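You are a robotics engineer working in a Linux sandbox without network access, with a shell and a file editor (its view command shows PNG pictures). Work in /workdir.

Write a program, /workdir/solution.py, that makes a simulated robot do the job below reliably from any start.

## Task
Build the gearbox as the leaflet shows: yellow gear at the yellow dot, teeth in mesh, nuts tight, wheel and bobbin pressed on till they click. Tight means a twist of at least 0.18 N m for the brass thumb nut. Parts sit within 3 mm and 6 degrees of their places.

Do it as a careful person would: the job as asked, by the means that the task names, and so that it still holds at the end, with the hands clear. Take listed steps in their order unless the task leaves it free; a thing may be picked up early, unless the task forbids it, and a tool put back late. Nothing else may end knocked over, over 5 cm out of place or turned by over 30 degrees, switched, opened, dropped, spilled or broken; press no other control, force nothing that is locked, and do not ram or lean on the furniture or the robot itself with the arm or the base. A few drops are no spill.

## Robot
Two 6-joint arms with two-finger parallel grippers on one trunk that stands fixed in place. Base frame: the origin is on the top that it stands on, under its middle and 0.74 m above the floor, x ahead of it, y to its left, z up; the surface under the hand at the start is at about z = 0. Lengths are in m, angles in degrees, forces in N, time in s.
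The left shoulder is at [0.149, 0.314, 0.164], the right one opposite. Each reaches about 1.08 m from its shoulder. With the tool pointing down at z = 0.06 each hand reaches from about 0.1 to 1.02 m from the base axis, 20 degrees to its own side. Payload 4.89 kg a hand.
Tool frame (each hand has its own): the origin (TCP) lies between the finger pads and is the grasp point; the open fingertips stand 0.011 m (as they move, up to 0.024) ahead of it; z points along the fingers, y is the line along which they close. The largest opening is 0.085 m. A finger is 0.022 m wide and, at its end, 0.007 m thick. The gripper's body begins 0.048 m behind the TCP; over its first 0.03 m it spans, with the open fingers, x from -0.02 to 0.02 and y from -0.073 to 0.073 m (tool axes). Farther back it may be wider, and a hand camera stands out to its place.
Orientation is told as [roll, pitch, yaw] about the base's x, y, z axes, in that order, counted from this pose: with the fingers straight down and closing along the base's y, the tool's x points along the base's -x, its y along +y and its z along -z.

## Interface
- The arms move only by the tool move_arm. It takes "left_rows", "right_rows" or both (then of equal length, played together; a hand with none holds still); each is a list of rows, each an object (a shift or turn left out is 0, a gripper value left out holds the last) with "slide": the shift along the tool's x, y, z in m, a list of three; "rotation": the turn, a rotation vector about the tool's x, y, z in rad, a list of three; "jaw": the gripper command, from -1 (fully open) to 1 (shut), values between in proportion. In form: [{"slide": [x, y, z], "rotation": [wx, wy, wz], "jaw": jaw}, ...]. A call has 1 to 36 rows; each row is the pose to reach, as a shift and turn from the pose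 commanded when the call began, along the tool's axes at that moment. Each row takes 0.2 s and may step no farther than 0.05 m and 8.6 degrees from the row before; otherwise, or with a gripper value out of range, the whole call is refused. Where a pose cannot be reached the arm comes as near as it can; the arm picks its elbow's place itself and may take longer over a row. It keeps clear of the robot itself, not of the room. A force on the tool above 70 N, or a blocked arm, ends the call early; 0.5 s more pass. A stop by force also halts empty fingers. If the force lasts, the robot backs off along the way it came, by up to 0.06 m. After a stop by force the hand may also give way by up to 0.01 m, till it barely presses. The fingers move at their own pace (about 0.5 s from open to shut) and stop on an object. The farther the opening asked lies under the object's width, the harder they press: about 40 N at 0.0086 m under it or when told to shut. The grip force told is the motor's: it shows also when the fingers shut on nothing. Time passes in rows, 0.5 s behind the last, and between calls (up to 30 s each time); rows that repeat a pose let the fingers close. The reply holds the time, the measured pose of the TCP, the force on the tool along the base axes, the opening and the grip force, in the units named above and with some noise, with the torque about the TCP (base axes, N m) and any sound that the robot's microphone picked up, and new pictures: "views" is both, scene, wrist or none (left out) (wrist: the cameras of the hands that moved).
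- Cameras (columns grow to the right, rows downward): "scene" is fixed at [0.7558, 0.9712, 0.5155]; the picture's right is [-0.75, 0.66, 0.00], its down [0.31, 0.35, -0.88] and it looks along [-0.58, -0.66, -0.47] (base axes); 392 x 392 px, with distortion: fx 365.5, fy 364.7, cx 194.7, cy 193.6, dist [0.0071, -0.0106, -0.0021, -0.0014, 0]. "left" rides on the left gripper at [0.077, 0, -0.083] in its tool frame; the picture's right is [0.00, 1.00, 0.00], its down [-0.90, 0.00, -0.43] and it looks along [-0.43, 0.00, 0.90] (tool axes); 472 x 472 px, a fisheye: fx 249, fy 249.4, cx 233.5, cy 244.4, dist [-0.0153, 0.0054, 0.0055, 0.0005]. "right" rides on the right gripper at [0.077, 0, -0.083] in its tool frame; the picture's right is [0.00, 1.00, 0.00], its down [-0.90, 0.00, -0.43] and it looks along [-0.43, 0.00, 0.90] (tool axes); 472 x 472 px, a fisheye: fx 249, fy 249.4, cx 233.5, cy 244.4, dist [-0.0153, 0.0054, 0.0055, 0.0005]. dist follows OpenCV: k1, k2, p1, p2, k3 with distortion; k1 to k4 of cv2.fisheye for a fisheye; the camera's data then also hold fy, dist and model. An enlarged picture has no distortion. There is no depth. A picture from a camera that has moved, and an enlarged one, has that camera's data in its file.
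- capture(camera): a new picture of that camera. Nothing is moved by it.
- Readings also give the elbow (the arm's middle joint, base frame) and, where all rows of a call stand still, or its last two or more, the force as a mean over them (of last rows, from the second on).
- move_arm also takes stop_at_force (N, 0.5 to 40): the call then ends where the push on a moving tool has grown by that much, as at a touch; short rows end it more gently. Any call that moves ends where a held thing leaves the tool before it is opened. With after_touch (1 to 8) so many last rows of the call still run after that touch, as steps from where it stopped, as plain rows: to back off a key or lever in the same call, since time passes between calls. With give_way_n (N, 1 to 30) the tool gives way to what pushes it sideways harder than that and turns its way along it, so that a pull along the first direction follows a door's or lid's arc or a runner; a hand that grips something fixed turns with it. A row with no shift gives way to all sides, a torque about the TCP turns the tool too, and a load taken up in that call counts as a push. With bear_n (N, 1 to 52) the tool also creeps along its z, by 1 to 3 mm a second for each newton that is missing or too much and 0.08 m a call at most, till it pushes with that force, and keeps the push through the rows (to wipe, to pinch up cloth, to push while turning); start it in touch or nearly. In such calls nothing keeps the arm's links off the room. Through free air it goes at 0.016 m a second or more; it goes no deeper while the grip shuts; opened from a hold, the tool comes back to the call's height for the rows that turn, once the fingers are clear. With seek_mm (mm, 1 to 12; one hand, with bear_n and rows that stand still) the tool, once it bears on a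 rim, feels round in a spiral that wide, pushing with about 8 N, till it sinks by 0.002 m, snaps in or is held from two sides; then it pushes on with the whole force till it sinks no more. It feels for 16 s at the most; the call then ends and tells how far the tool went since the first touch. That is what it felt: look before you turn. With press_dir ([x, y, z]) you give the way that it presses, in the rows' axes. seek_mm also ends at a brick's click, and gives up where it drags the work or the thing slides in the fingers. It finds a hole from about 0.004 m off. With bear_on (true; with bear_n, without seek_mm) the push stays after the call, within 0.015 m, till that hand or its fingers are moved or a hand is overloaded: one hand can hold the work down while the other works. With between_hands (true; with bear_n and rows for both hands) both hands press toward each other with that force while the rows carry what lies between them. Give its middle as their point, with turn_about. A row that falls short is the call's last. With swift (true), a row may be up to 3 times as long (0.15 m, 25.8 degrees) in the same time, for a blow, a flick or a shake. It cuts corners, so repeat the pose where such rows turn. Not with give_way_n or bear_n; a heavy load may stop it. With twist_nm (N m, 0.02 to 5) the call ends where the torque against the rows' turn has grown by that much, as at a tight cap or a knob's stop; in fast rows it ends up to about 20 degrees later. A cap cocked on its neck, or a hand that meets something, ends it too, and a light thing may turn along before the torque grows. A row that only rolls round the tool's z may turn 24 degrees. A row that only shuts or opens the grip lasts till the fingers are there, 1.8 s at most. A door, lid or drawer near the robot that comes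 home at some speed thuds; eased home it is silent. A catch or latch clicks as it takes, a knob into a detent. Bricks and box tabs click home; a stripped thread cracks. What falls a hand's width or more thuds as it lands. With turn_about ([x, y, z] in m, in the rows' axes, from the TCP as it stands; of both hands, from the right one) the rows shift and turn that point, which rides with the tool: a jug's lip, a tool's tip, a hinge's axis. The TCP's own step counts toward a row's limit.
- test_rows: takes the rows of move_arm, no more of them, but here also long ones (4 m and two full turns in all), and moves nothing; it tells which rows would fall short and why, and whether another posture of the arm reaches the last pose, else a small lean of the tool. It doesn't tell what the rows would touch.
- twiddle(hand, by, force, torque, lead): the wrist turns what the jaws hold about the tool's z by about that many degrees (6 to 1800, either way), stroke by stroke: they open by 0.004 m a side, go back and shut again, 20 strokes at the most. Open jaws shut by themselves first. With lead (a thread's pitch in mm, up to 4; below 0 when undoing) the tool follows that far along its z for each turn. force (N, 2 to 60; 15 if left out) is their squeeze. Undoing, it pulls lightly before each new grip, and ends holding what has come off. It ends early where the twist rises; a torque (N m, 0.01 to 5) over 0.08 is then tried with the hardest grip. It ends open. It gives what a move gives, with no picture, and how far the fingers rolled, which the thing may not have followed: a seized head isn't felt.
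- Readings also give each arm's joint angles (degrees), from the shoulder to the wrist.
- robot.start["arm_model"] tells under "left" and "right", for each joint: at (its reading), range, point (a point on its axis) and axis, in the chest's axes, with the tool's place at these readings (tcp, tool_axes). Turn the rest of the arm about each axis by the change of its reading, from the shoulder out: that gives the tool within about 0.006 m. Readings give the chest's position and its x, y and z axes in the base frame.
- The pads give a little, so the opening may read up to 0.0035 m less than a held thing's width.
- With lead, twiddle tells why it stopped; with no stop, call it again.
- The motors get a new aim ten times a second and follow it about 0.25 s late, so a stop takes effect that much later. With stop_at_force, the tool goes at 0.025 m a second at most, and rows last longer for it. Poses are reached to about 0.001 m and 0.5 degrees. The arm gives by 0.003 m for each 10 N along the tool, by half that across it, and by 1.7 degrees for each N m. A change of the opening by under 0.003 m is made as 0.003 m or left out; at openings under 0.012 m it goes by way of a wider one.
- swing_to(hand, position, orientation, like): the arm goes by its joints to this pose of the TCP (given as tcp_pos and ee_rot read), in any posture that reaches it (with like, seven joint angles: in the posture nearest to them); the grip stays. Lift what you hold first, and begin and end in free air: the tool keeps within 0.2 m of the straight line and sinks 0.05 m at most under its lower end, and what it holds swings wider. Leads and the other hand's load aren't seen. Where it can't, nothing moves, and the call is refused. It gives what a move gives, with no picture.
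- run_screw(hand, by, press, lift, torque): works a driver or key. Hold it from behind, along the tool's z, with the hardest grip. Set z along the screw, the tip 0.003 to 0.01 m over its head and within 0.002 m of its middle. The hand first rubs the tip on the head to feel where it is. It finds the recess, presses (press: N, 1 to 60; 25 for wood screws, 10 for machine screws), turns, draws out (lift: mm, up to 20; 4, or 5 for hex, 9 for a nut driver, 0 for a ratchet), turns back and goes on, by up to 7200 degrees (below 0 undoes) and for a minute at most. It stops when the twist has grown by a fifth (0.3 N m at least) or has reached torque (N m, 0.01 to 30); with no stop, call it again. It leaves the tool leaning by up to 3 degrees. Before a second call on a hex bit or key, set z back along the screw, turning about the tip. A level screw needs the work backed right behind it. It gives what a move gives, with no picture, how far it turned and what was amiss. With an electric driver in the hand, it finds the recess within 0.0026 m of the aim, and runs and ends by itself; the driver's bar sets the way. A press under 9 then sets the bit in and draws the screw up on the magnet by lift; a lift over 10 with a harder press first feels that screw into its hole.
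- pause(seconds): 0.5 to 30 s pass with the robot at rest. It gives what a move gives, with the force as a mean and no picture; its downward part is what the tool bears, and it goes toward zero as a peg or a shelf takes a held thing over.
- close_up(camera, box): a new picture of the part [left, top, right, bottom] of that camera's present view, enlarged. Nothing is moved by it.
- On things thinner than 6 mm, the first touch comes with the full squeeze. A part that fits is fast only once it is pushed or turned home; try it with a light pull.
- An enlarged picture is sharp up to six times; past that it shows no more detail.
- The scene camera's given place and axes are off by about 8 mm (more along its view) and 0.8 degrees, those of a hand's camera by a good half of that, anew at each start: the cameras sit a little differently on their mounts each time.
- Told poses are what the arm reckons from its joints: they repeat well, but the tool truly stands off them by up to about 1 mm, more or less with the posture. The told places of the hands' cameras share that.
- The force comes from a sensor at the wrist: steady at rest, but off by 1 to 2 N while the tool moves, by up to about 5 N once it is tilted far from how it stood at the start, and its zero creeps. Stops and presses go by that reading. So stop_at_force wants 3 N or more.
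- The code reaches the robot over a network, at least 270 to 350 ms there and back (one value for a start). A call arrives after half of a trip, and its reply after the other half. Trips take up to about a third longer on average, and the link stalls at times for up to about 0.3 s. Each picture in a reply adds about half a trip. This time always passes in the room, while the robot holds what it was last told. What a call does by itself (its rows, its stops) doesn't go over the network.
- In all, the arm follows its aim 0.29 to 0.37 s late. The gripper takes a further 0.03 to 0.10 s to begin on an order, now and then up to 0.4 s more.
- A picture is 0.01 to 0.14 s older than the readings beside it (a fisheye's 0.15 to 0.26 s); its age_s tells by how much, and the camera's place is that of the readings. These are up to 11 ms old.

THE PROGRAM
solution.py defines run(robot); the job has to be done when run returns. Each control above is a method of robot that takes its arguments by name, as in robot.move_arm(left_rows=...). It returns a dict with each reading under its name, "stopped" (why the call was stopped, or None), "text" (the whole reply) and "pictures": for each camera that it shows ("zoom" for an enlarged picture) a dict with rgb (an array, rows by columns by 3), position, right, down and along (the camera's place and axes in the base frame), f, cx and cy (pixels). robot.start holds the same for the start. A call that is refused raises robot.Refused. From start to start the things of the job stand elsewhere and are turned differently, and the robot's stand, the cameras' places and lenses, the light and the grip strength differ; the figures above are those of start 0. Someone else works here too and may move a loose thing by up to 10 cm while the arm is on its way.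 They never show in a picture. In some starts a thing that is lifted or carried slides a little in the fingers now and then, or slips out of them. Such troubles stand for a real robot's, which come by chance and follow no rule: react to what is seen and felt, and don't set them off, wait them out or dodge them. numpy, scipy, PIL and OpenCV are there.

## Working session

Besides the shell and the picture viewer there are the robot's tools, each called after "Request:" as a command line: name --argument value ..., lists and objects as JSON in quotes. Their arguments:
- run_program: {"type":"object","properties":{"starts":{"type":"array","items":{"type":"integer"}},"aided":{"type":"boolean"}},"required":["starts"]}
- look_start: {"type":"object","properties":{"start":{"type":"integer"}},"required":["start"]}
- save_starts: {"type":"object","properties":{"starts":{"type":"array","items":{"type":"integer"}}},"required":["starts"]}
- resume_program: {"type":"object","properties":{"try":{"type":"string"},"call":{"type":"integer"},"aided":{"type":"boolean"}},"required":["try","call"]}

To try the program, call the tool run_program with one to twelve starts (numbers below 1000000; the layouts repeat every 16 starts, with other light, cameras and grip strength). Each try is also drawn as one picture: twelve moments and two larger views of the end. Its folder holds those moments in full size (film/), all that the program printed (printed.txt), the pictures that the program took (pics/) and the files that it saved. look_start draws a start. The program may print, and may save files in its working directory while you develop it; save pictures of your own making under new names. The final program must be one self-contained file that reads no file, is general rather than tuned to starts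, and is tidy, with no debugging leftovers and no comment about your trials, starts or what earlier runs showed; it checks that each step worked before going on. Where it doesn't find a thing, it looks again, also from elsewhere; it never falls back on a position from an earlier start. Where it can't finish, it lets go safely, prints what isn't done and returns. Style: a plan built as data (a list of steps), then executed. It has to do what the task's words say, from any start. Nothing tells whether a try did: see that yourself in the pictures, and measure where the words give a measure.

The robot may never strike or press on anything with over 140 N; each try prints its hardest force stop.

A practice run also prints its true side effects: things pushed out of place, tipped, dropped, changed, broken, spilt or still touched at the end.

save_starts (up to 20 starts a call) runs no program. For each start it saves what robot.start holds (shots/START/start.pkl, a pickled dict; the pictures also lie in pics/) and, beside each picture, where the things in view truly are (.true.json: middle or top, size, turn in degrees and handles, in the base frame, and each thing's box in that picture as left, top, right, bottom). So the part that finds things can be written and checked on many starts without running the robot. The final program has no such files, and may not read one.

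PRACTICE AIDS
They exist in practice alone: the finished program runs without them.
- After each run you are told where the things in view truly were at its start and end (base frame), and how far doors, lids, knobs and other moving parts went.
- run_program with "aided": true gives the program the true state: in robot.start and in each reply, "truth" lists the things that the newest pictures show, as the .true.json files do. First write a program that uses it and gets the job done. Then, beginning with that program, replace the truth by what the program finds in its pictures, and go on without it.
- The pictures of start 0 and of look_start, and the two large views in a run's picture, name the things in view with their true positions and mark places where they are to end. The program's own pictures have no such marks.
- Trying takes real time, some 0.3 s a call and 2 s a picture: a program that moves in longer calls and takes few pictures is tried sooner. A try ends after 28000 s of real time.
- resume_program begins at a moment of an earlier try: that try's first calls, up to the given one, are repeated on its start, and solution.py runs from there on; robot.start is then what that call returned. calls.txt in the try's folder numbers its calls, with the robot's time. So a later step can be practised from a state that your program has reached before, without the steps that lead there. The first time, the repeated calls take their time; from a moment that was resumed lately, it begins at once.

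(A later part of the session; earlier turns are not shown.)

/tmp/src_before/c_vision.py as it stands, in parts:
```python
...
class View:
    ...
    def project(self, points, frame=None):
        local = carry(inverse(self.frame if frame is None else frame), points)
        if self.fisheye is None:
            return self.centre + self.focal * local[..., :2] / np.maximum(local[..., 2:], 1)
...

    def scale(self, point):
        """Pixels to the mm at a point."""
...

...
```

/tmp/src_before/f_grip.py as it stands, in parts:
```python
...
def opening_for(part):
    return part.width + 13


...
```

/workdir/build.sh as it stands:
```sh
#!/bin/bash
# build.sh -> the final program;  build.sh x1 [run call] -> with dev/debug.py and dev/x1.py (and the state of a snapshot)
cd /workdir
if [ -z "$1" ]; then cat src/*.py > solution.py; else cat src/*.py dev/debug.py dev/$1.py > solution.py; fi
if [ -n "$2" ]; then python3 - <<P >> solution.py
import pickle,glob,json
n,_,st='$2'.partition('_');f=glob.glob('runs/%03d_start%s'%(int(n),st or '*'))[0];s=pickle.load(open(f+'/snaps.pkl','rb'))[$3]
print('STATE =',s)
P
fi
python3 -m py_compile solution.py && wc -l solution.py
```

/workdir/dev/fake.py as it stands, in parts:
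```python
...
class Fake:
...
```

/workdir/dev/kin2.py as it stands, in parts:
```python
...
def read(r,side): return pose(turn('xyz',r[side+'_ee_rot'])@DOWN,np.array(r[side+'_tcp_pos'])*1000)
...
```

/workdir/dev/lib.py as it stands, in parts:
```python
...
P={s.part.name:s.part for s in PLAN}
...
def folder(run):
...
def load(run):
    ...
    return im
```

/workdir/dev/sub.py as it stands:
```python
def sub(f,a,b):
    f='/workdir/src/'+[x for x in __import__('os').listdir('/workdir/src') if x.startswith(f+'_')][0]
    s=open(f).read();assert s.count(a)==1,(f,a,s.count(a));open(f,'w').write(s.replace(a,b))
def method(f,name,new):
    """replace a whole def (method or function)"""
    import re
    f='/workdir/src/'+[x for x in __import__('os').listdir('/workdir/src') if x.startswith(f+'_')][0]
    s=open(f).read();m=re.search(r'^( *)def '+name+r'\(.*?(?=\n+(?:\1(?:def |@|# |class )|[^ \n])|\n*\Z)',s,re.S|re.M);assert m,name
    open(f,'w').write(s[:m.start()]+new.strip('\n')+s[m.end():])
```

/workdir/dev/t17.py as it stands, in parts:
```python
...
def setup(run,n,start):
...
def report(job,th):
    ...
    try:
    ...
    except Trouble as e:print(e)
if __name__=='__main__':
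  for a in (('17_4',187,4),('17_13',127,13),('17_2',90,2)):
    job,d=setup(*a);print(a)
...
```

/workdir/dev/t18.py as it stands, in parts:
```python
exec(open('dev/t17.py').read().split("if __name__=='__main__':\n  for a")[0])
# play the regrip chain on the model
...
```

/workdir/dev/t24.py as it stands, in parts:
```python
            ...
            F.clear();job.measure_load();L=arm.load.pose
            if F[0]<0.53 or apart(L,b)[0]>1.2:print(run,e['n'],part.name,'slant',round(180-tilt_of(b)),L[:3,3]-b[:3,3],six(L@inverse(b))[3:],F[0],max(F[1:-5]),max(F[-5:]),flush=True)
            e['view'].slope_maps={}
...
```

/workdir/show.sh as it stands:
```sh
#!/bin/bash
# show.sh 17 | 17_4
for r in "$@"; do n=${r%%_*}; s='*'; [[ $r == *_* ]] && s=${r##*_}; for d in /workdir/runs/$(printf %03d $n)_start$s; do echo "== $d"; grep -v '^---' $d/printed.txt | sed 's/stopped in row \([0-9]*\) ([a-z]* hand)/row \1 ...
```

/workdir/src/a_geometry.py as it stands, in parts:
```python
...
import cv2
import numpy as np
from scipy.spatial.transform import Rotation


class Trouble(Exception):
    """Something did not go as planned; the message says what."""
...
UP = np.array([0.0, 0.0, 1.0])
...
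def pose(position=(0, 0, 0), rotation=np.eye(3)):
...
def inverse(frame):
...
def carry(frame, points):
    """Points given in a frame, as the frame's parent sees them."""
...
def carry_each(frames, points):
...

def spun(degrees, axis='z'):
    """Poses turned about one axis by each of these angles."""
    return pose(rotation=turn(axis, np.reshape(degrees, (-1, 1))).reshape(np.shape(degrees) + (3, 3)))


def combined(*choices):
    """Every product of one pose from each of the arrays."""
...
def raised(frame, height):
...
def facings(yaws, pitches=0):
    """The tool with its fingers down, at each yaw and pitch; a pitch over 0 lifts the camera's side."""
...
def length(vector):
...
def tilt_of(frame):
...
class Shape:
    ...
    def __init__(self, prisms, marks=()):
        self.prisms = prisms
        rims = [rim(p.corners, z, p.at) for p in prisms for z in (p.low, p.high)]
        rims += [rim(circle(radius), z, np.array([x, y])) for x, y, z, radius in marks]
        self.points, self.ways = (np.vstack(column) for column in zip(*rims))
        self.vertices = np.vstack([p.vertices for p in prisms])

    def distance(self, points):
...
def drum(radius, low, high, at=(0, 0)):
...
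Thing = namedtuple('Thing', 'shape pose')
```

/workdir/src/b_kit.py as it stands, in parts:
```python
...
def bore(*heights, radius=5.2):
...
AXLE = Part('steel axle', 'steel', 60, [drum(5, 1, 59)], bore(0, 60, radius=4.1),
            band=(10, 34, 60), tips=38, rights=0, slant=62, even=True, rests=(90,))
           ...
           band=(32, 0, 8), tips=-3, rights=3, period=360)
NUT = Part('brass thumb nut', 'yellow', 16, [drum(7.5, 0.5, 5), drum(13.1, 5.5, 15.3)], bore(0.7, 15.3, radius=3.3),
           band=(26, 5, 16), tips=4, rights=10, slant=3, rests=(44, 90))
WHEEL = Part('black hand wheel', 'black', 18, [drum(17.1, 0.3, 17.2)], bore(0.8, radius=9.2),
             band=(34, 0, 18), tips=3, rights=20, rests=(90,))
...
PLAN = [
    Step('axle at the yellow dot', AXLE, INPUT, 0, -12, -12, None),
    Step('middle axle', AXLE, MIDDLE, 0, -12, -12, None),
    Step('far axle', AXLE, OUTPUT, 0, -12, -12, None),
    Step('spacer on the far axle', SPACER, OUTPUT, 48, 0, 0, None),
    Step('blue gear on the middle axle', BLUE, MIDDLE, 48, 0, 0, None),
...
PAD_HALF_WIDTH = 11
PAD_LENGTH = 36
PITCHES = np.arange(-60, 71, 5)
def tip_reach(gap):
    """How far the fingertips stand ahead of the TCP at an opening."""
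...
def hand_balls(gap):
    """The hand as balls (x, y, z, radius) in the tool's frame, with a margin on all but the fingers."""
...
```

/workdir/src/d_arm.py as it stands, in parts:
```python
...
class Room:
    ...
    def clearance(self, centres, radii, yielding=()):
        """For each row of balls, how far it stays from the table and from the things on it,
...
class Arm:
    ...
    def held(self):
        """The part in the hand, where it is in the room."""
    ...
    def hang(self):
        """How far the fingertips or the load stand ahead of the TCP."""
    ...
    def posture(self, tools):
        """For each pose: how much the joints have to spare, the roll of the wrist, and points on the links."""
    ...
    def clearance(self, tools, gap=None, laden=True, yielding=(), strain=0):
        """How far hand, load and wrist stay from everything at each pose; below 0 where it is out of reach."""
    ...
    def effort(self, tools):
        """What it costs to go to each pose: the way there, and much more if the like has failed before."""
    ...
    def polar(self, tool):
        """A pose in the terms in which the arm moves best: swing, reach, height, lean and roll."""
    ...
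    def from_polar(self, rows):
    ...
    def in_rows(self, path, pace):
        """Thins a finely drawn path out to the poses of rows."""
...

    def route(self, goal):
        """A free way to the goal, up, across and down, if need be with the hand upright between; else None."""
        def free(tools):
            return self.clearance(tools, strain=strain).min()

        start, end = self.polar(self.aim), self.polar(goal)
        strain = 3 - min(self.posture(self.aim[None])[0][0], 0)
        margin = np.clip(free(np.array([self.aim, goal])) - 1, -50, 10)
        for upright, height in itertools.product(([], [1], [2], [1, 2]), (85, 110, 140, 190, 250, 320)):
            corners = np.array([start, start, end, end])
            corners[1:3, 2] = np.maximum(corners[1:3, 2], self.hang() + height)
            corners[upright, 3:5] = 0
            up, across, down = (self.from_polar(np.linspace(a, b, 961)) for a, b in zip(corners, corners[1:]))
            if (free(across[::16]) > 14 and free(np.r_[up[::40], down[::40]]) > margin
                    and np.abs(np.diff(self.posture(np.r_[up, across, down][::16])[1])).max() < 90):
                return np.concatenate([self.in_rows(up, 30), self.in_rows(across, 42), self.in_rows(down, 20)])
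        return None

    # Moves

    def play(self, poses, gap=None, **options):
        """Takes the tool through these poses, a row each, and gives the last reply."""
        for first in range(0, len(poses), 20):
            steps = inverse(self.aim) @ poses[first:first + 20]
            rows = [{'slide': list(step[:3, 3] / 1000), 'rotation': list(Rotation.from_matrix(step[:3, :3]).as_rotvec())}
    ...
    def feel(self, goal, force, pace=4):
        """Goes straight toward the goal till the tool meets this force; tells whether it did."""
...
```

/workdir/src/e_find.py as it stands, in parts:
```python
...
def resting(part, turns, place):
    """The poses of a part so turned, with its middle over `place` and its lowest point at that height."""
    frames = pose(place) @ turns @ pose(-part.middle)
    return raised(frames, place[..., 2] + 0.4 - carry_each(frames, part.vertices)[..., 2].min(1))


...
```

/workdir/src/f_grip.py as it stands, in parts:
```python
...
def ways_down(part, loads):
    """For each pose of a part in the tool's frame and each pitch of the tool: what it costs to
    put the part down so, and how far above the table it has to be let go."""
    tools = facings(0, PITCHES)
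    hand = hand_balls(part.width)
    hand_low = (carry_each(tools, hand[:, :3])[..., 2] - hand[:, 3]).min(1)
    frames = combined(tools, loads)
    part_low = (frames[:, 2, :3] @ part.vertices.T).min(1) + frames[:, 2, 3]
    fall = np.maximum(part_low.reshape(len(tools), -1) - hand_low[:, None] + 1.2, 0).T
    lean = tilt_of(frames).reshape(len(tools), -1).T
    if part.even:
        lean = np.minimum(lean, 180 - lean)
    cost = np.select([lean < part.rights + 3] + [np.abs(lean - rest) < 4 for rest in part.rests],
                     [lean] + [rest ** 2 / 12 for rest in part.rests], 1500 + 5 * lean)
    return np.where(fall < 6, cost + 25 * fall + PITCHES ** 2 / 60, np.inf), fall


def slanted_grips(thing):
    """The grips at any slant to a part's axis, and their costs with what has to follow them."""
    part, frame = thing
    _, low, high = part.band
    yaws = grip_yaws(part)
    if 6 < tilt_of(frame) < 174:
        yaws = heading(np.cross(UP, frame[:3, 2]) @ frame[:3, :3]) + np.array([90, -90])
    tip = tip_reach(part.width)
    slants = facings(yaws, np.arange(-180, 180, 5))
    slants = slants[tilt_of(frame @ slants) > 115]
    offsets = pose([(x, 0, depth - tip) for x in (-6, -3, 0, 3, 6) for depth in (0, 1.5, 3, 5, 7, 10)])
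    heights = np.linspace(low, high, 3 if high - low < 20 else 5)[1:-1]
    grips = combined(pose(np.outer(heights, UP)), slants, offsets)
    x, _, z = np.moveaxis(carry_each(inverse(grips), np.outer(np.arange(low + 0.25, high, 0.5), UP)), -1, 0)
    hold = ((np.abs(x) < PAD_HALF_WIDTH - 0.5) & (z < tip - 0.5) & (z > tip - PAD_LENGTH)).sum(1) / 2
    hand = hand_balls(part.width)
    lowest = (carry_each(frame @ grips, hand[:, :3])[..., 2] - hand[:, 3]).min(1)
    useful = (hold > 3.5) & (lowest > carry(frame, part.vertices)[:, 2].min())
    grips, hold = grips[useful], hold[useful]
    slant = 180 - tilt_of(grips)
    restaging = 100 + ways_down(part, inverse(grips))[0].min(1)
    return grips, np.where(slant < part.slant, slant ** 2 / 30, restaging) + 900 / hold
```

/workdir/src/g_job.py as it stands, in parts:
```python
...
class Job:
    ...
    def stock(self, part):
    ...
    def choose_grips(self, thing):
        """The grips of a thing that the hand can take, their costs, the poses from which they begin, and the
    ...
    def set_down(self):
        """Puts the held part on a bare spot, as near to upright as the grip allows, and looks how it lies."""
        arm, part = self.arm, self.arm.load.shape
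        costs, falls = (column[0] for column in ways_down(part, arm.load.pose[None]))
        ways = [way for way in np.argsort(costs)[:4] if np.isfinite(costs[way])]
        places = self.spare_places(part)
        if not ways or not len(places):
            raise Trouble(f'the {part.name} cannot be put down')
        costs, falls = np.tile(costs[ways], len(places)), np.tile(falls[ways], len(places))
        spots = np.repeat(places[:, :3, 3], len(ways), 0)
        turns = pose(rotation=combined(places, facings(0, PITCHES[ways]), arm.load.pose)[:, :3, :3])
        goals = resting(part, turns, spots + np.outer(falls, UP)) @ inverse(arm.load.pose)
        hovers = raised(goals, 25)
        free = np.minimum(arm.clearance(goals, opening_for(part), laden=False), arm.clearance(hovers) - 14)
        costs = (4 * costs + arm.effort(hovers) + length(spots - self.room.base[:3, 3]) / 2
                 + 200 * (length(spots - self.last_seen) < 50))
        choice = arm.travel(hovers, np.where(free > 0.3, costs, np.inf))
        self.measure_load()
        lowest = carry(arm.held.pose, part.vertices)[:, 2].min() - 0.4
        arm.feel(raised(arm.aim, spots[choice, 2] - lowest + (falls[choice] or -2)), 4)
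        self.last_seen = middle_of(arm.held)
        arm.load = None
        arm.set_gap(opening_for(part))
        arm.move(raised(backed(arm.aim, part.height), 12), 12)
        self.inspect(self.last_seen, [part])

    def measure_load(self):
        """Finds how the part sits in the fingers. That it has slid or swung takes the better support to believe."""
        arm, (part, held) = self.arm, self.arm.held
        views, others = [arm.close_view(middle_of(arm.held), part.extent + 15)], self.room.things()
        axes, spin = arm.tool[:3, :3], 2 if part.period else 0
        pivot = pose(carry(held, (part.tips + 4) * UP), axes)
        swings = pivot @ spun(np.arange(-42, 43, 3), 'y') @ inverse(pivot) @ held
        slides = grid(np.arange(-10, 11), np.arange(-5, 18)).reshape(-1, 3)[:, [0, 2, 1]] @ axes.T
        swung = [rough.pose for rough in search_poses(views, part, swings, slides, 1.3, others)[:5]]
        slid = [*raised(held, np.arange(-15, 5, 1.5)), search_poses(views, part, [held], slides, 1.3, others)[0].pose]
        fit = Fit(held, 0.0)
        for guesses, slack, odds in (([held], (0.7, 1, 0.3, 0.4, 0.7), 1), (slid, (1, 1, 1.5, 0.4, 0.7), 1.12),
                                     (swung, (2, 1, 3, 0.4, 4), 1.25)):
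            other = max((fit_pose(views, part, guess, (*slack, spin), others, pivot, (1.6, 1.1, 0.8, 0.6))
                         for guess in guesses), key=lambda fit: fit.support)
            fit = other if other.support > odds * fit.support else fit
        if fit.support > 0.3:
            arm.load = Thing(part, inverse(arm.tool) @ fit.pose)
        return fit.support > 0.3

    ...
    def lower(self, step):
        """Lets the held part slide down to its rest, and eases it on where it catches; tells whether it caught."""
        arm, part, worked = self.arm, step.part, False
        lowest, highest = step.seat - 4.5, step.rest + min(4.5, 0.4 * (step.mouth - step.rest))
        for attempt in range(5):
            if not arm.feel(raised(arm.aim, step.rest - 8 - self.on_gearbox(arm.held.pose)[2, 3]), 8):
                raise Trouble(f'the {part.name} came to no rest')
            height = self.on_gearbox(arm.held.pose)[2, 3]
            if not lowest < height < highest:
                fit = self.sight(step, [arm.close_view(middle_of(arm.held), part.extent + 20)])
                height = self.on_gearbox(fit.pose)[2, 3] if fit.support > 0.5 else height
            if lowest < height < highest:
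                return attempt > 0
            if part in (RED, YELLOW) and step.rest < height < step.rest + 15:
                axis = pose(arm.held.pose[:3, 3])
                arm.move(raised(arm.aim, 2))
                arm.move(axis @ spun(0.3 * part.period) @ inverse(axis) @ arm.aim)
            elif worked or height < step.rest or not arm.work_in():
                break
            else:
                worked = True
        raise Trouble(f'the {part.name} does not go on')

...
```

```bash
cd /workdir; cat > /tmp/e.py <<'E'
exec(open('/workdir/dev/sub.py').read())
method('d','route','''
    def route(self, goal):
        """A free way to the goal, or None: up, across and down; if need be upright or drawn in on the way."""
        def free(tools):
            return self.clearance(tools, strain=strain).min()

        start, end = self.polar(self.aim), self.polar(goal)
        strain = 3 - min(self.posture(self.aim[None])[0][0], 0)
        margin = np.clip(free(np.array([self.aim, goal])) - 1, -50, 10)
        for upright, height in itertools.product(([], [1], [2], [1, 2]), (85, 110, 140, 190, 250, 320)):
            corners = np.array([start, start, end, end])
            corners[1:3, 2] = np.maximum(corners[1:3, 2], self.hang() + height)
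            corners[upright, 3:5] = 0
            up, across, down = (np.linspace(a, b, 961) for a, b in zip(corners, corners[1:]))
            up, down = self.from_polar(up), self.from_polar(down)
            if free(np.r_[up[::40], down[::40]]) < margin:
                continue
            bow = np.outer(np.sin(np.linspace(0, np.pi, len(across))), (0, 1, 0, 0, 0, 0))
            for way in (self.from_polar(across - drawn_in * bow) for drawn_in in (0, 70, 140, -70)):
                rolls = self.posture(np.r_[up, way, down][::16])[1]
                if np.abs(np.diff(rolls)).max() < 90 and free(way[::16]) > 14:
                    return np.concatenate([self.in_rows(up, 30), self.in_rows(way, 42), self.in_rows(down, 20)])
        return None
''')
sub('b',"""[drum(7.5, 0.5, 5), drum(13.1, 5.5, 15.3)], bore(0.7, 15.3, radius=3.3),
""","""[drum(7.5, 0.5, 5), drum(13.1, 5.5, 15.3)],
           bore(0, 16, radius=4.2) + bore(5, 16, radius=12.2),
""")
sub('g','''            fit = other if other.support > odds * fit.support else fit
''','''            before, after = (views[0].project(carry(frame, part.vertices)) for frame in (fit.pose, other.pose))
            moved = length(after - before).max() / views[0].scale(pivot[:3, 3])
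            if other.support > odds * fit.support and (moved > 1.2 or not fit.support):
                fit = other
''')
E
python3 /tmp/e.py; ./build.sh x0; cat > dev/t29.py <<'E'
exec(open('dev/t17.py').read().split("if __name__=='__main__':\n  for a")[0])
import resource
def rss():return resource.getrusage(resource.RUSAGE_SELF).ru_maxrss//1024
def snap(run,n,start):
    s=pickle.load(open(folder(run)+'/snaps.pkl','rb'))[n];f=Fake(start);job=Job(f);r=job.room
    job.arm=[a for a in job.arms if a.side==s['side']][0];r.base=np.array(s['base']);r.board=np.array(s['board'])
    r.loose=[Thing(P[n],np.array(p)) for n,p in s['loose']];r.fitted={PLAN[i]:np.array(p) for i,p in s['fitted'].items()};return job
if __name__=='__main__':
  print(rss());job=snap('21_48',144,0);print(rss())
  for th in job.room.loose:
    report(job,th);print(rss())
  for run,n,st in (('21_53',78,5),('21_55',80,7)):
    job,d=setup(run,n,st);arm=job.arm
    for th in job.stock(AXLE):
        g,c,h,gap=job.choose_grips(th);t=time.time();r=arm.route(h[c.argmin()]);print(None if r is None else len(r),time.time()-t)
E
python3 dev/t29.py
```

```text
1755 solution.py
88
95
teal bridge bar tilt 0 gap 45 2 95 slant 0 tool 0 [ 0.    0.   16.36] down -5 5.0 0.0 free [6.5] 0.0
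95
large red gear tilt 0 gap 31 6 150 slant 5 tool 5 [-5.52  0.   22.63] down -5 0.0 0.0 free [4.7] 6.8
3155
green bobbin tilt 0 gap 51 13 87 slant 0 tool 0 [0.   0.   9.14] down 0 0.0 0.0 free [3.5] 0.0
3155
small yellow gear tilt 0 gap 31 9 42 slant 0 tool 0 [ 0.    0.   29.65] down 0 0.0 0.0 free [6.5] 0.0
3155
brass thumb nut tilt 0 gap 39 1306 204 slant 0 tool 0 [ 6.    0.   24.78] down 0 0.0 0.0 free [5.1] 2.6
3155
brass thumb nut tilt 0 gap 39 22 44 slant 0 tool 0 [ 0.    0.   19.78] down 0 0.0 0.0 free [3.9] 0.0
3155
black hand wheel tilt 0 gap 47 22 43 slant 0 tool 0 [ 0.    0.   17.12] down 0 0.0 0.0 free [4.6] 0.0
3155
white spacer tilt 0 gap 31 10 59 slant 0 tool 0 [ 0.    0.   20.65] down 0 0.0 0.0 free [3.2] 0.0
3155
15 0.25264644622802734
11 0.05662679672241211
11 0.05584573745727539
13 0.2504408359527588
10 0.05522727966308594
10 0.05303764343261719
```

```bash
cd /workdir; cat > /tmp/e.py <<'E'
exec(open('/workdir/dev/sub.py').read())
sub('a','''import numpy as np
from scipy''','''import numpy as np
from scipy.spatial import ConvexHull
from scipy''')
sub('a','''def spun(''','''def lowest(frames, points, radii=0):
    """The height of the lowest of these points, or balls, given in each of the frames."""
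    return (frames[..., 2, :3] @ points.T - radii).min(-1) + frames[..., 2, 3]


def spun(''')
sub('a','''        self.vertices = np.vstack([p.vertices for p in prisms])
''','''        corners = np.vstack([p.vertices for p in prisms])
        self.vertices = corners[ConvexHull(corners).vertices]
''')
sub('e','''place[..., 2] + 0.4 - carry_each(frames, part.vertices)[..., 2].min(1))''','''place[..., 2] + 0.4 - lowest(frames, part.vertices))''')
sub('f','''    tools = facings(0, PITCHES)
    hand = hand_balls(part.width)
    hand_low = (carry_each(tools, hand[:, :3])[..., 2] - hand[:, 3]).min(1)
    frames = combined(tools, loads)
    part_low = (frames[:, 2, :3] @ part.vertices.T).min(1) + frames[:, 2, 3]
    fall = np.maximum(part_low.reshape(len(tools), -1) - hand_low[:, None] + 1.2, 0).T
    lean = tilt_of(frames).reshape(len(tools), -1).T
''','''    tools, hand = facings(0, PITCHES), hand_balls(part.width)
    part_low = np.column_stack([lowest(tool @ loads, part.vertices) for tool in tools])
    fall = np.maximum(part_low - lowest(tools, hand[:, :3], hand[:, 3]) + 1.2, 0)
    lean = np.column_stack([tilt_of(tool @ loads) for tool in tools])
''')
sub('f','''    lowest = (carry_each(frame @ grips, hand[:, :3])[..., 2] - hand[:, 3]).min(1)
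    useful = (hold > 3.5) & (lowest > carry(frame, part.vertices)[:, 2].min())
''','''    useful = (hold > 3.5) & (lowest(frame @ grips, hand[:, :3], hand[:, 3]) > lowest(frame, part.vertices))
''')
sub('f','''(low + 0.25, high, 0.5), UP)), -1, 0)
    hold = ((np.abs(x) < PAD_HALF_WIDTH - 0.5) & (z < tip - 0.5) & (z > tip - PAD_LENGTH)).sum(1) / 2''',
'''(low + 0.25, high, 0.5), UP)), -1, 0)
    hold = ((np.abs(x) < PAD_HALF_WIDTH - 0.5) & (z < tip - 0.5) & (z > tip - PAD_LENGTH)).sum(1) / 2''')
method('g','choose_grips','''
    def weigh_grips(self, thing, grips, gap, yielding):
        """What it costs the arm to take a thing by each of these grips, and the poses from which it would begin."""
        arm, part, tools = self.arm, thing.shape, thing.pose @ grips
        depth = tip_reach(part.width) - lowest(inverse(grips), part.vertices)
        hovers = tools @ pose(np.outer(-depth - 18, UP))
        free = np.min([arm.clearance(tools, part.width + 5, yielding=yielding),
                       arm.clearance(tools, gap, yielding=yielding),
                       arm.clearance((tools + hovers) / 2, gap, yielding=yielding),
                       arm.clearance(hovers, gap) - 4], 0)
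        return np.where(free > 0.8, 30 / np.maximum(free, 0.8) + arm.effort(hovers) / 2, np.inf), hovers

    def choose_grips(self, thing):
        """The grips of a thing that the hand can take, their costs, the poses from which they begin, and the
        opening. Where it lies in a crowd, the fingers open less and may ease its neighbours aside."""
        part = thing.shape
        neighbours = [other for other in self.room.loose if other is not thing]
        manners = (opening_for(part), []), (part.width + 6, []), (part.width + 6, neighbours)
        for (gap, yielding), kind in itertools.product(manners, (straight_grips, slanted_grips)):
            grips, merits = kind(thing)
            merits = merits + (180 - tilt_of(thing.pose @ grips)) ** 2 / 60
            order = np.argsort(merits)[:min(np.isfinite(merits).sum(), 12000)]
            for batch in (order[first:first + 2000] for first in range(0, len(order), 2000)):
                costs, hovers = self.weigh_grips(thing, grips[batch], gap, yielding)
                costs += merits[batch]
                if costs.min() < (250 if kind is straight_grips else np.inf):
                    return grips[batch], costs, hovers, gap
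        raise Trouble(f'the {part.name} lies where the hand cannot take it')
''')
sub('g','''        lowest = carry(arm.held.pose, part.vertices)[:, 2].min() - 0.4
        arm.feel(raised(arm.aim, spots[choice, 2] - lowest + (falls[choice] or -2)), 4)
''','''        height = lowest(arm.held.pose, part.vertices) - 0.4 - spots[choice, 2]
        arm.feel(raised(arm.aim, (falls[choice] or -2) - height), 4)
''')
sub('g','''        lowest, highest = step.seat - 4.5, step.rest + min(4.5, 0.4 * (step.mouth - step.rest))''','''        low, high = step.seat - 4.5, step.rest + min(4.5, 0.4 * (step.mouth - step.rest))''')
sub('g','if not lowest < height < highest','if not low < height < high')
sub('g','if lowest < height < highest','if low < height < high')
E
python3 /tmp/e.py; ./build.sh x0; python3 dev/t29.py
```

```text
1762 solution.py
89
96
teal bridge bar tilt 0 gap 45 2 94 slant 0 tool 0 [ 0.    0.   16.36] down -5 5.0 0.0 free [6.5] 0.0
96
large red gear tilt 0 gap 31 36 149 slant 5 tool 5 [-5.52  0.   22.63] down -5 0.0 0.0 free [4.7] 2.7
219
green bobbin tilt 0 gap 51 13 86 slant 0 tool 0 [0.   0.   9.14] down 0 0.0 0.0 free [3.5] 0.0
219
small yellow gear tilt 0 gap 31 9 40 slant 0 tool 0 [ 0.    0.   29.65] down 0 0.0 0.0 free [6.5] 0.0
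219
brass thumb nut tilt 0 gap 39 508 203 slant 0 tool 0 [ 6.    0.   24.78] down 0 0.0 0.0 free [5.1] 1.1
219
brass thumb nut tilt 0 gap 39 22 43 slant 0 tool 0 [ 0.    0.   19.78] down 0 0.0 0.0 free [3.9] 0.0
219
black hand wheel tilt 0 gap 47 22 42 slant 0 tool 0 [ 0.    0.   17.12] down 0 0.0 0.0 free [4.6] 0.0
219
white spacer tilt 0 gap 31 10 57 slant 0 tool 0 [ 0.    0.   20.65] down 0 0.0 0.0 free [3.2] 0.0
219
15 0.2239835262298584
11 0.05170869827270508
11 0.051909685134887695
13 0.23032450675964355
10 0.04956793785095215
10 0.04777860641479492
```

```bash
cd /workdir; sed -i 's/if F\[0\]<0.53 or apart(L,b)\[0\]>1.2/if F[0]<0.53 or apart(L,b)[0]>1.0 or len(sys.argv[1])/' dev/t24.py; python3 dev/t24.py nut 19_19 21_55 21_57 21_61 21_62 | cut -c1-170 ; python3 dev/t22.py nut 17_2 18_24 19_30 21_55 21_57 21_61 21_62
```

```text
19_19 256 brass thumb nut slant 10 [0.84 0.58 0.58] [-0.09  1.36  0.  ] 0.48 0.78 0.8
19_19 272 brass thumb nut slant 0 [-0.18  0.27 -0.08] [-0.   -0.07 -0.  ] 0.78 0.78 0.78
19_19 305 brass thumb nut slant 65 [ 0.1   0.13 -0.26] [-0.05  0.65 -0.  ] 0.86 0.87 0.86
19_19 320 brass thumb nut slant 0 [-0.15  0.1  -0.05] [-0.    0.05  0.  ] 0.84 0.84 0.84
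21_55 211 brass thumb nut slant 10 [-0.31 -0.04  0.27] [ 0.09  0.25 -0.  ] 0.87 0.88 0.88
21_55 226 brass thumb nut slant 0 [0.37 0.14 0.03] [ 0.    0.07 -0.  ] 0.8 0.8 0.53
21_55 259 brass thumb nut slant 40 [ 0.88  0.33 -0.4 ] [ 0.01  0.18 -0.  ] 0.9 0.91 0.57
21_55 274 brass thumb nut slant 0 [-0.16 -0.18 -0.15] [-0.02 -0.17  0.  ] 0.79 0.8 0.79
21_57 234 brass thumb nut slant 0 [-0.13 -0.51  0.18] [ 0.05  0.09 -0.  ] 0.81 0.82 0.82
21_57 268 brass thumb nut slant 55 [ 0.09 -0.24 -0.25] [-0.04  0.1  -0.  ] 0.66 0.79 0.78
21_57 283 brass thumb nut slant 0 [-0.02  0.36  0.44] [-0.    0.85  0.  ] 0.8 0.82 0.81
21_61 225 brass thumb nut slant 0 [-0.11  0.27  0.2 ] [ 0.12  0.35 -0.  ] 0.84 0.84 0.84
21_61 259 brass thumb nut slant 130 [0.41 0.21 0.09] [-0.    0.12  0.  ] 0.68 0.7 0.65
21_61 333 brass thumb nut slant 55 [ 0.16  0.01 -0.1 ] [0.25 0.45 0.  ] 0.77 0.76 0.77
21_61 348 brass thumb nut slant 0 [ 0.06 -0.17  0.11] [0.02 0.13 0.  ] 0.82 0.83 0.83
21_62 238 brass thumb nut slant 5 [0.06 0.14 0.23] [-0.    0.27  0.  ] 0.78 0.79 0.79
21_62 272 brass thumb nut slant 135 [ 0.06 -0.24 -0.03] [-0.04 -0.11 -0.  ] 0.75 0.76 0.76
21_62 288 brass thumb nut slant 65 [-0.27  0.19  0.03] [ 0.02 -0.22 -0.  ] 0.86 0.87 0.86
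21_62 303 brass thumb nut slant 0 [-0.53 -0.07 -0.35] [ 0.   -0.05 -0.  ] 0.76 0.78 0.77
17_2 46:gear z42.9 t0 0.72 | 50:nut z12.5 t60 0.65 | 54:nut z22.0 t0 0.83
18_24 46:gear z43.9 t0 0.71 | 50:nut z22.0 t0 0.39 | 58:nut z22.3 t0 0.66 | 62:-0.00 | 101:nut z22.4 t0 0.78 | 233:nut z8.6 t0 0.75
19_30 45:gear z44.1 t0 0.63 | 49:nut z22.4 t0 0.74 | 54:nut z8.4 t180 0.63 | 336:nut z21.8 t0 0.80 | 352:nut z8.2 t0 0.80 | 425:nut z8.6 t180 0.64 | 482:nut z8.2 t180 0.65
21_55 46:gear z43.8 t0 0.66 | 50:nut z12.3 t63 0.75 | 54:nut z22.9 t0 0.79 | 218:nut z8.4 t0 0.82 | 266:nut z8.8 t0 0.81
21_57 45:gear z43.4 t0 0.70 | 49:nut z22.6 t0 0.84 | 53:nut z9.5 t43 0.74 | 275:nut z11.6 t43 0.70
21_61 45:gear z43.4 t0 0.73 | 49:-0.00 | 54:nut z8.8 t180 0.67 | 58:nut z22.7 t0 0.77 | 266:nut z12.6 t91 0.66 | 279:-0.00 | 295:-0.23 | 299:-0.00 | 316:-0.00 | 320:-0.08 | 324:nut z12.9 t91 0.70
21_62 45:gear z43.8 t0 0.69 | 49:-0.00 | 53:-0.11 | 57:-0.01 | 97:nut z8.4 t180 0.71 | 101:nut z22.6 t0 0.80 | 279:nut z12.2 t90 0.70 | 295:nut z8.0 t0 0.86
```

View /workdir/runs/021_start57/film.png

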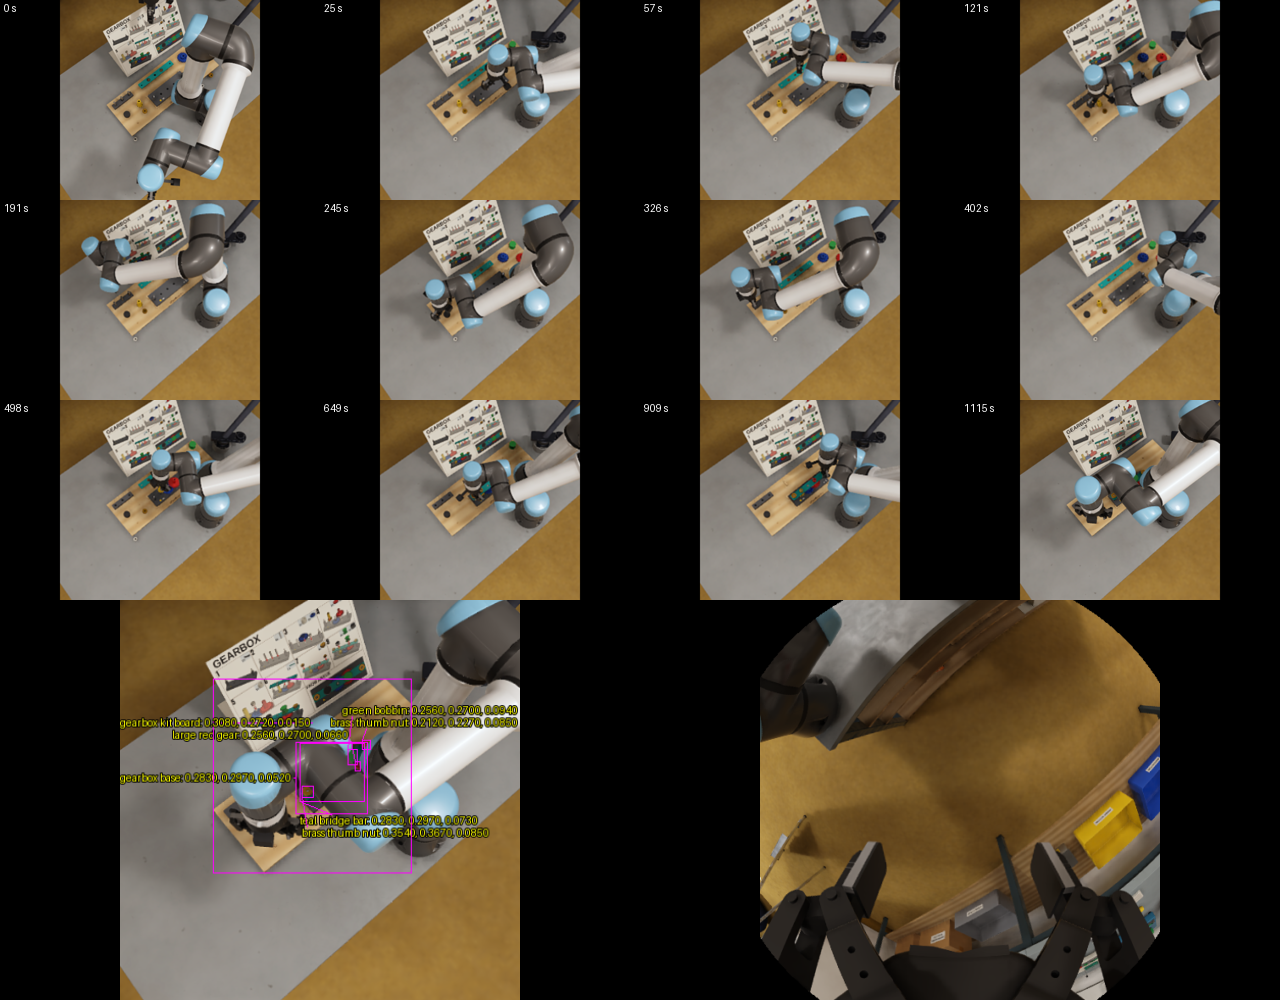

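```bash
cd /workdir; for r in 21_54 21_62 21_61; do ./show.sh $r | grep -B2 -A5 "slipped" | cut -c1-190; done; grep -h -B1 -A1 "left the tool" runs/02*/calls.txt | head; for r in runs/01[789]*; do grep -H "slipped" $r/printed.txt; done
```

```text
 [230] sight [ 0.5 0.3 -0.3] spin 0 support 0.71
nut tight at the yellow dot (snap 230, t 531)
nut tight at the yellow dot: the brass thumb nut slipped out of the fingers
 [242] inspect [ 107. -207.] brass thumb nut -> brass thumb nut [ 105.7 -206. 22.4] tilt 0 [0.79]
 [248] picked brass thumb nut slant 10 tool 10 middle [ 6.4 0. 19.3] gap 24.8
 [248] set down
 [250] in hand: tool 10 lean 0 shift [-0.1 0. 0.2] turn [-0.1 0.1 0. ] [0.8, 0.81, 0.8]
 [257] inspect [ -74. -174.] brass thumb nut -> brass thumb nut [ -74.1 -173.6 8.4] tilt 0 [0.82]
 [179] sight [0.4 0.1 2. ] spin -0 support 0.68
yellow gear in mesh at the yellow dot (snap 179, t 386)
yellow gear in mesh at the yellow dot: the small yellow gear slipped out of the fingers
 [191] inspect [ 167. -137.] small yellow gear -> small yellow gear [ 167.4 -136.8 43.5] tilt 0 [0.69]
 [197] picked small yellow gear slant 0 tool 0 middle [ 0.4 -0. 29.6] gap 17.3
 [199] in hand: tool 0 lean 0 shift [-0.3 0.1 -0.2] turn [ 0.2 -0.4 0.1] [0.65, 0.67, 0.57]
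 [201] lowered [0.2 0.3 0.6]
 [204] sight [-0.3 0.2 1.1] spin -0 support 0.76
 [272] picked brass thumb nut slant 55 tool 35 middle [ 1.9 -0.4 22.5] gap 26.1
 [272] set down
far nut tight: the brass thumb nut slipped out of the fingers
 [279] inspect [-61. 188.] brass thumb nut -> [0.0, 0.0]
 [279] overview (20, 90)
 [295] inspect [ 47. 138.] brass thumb nut -> [0.06, 0.2]
 [299] inspect [420. 463.] brass thumb nut -> [0.0, 0.0]
 [299] overview (-120, 0)
```

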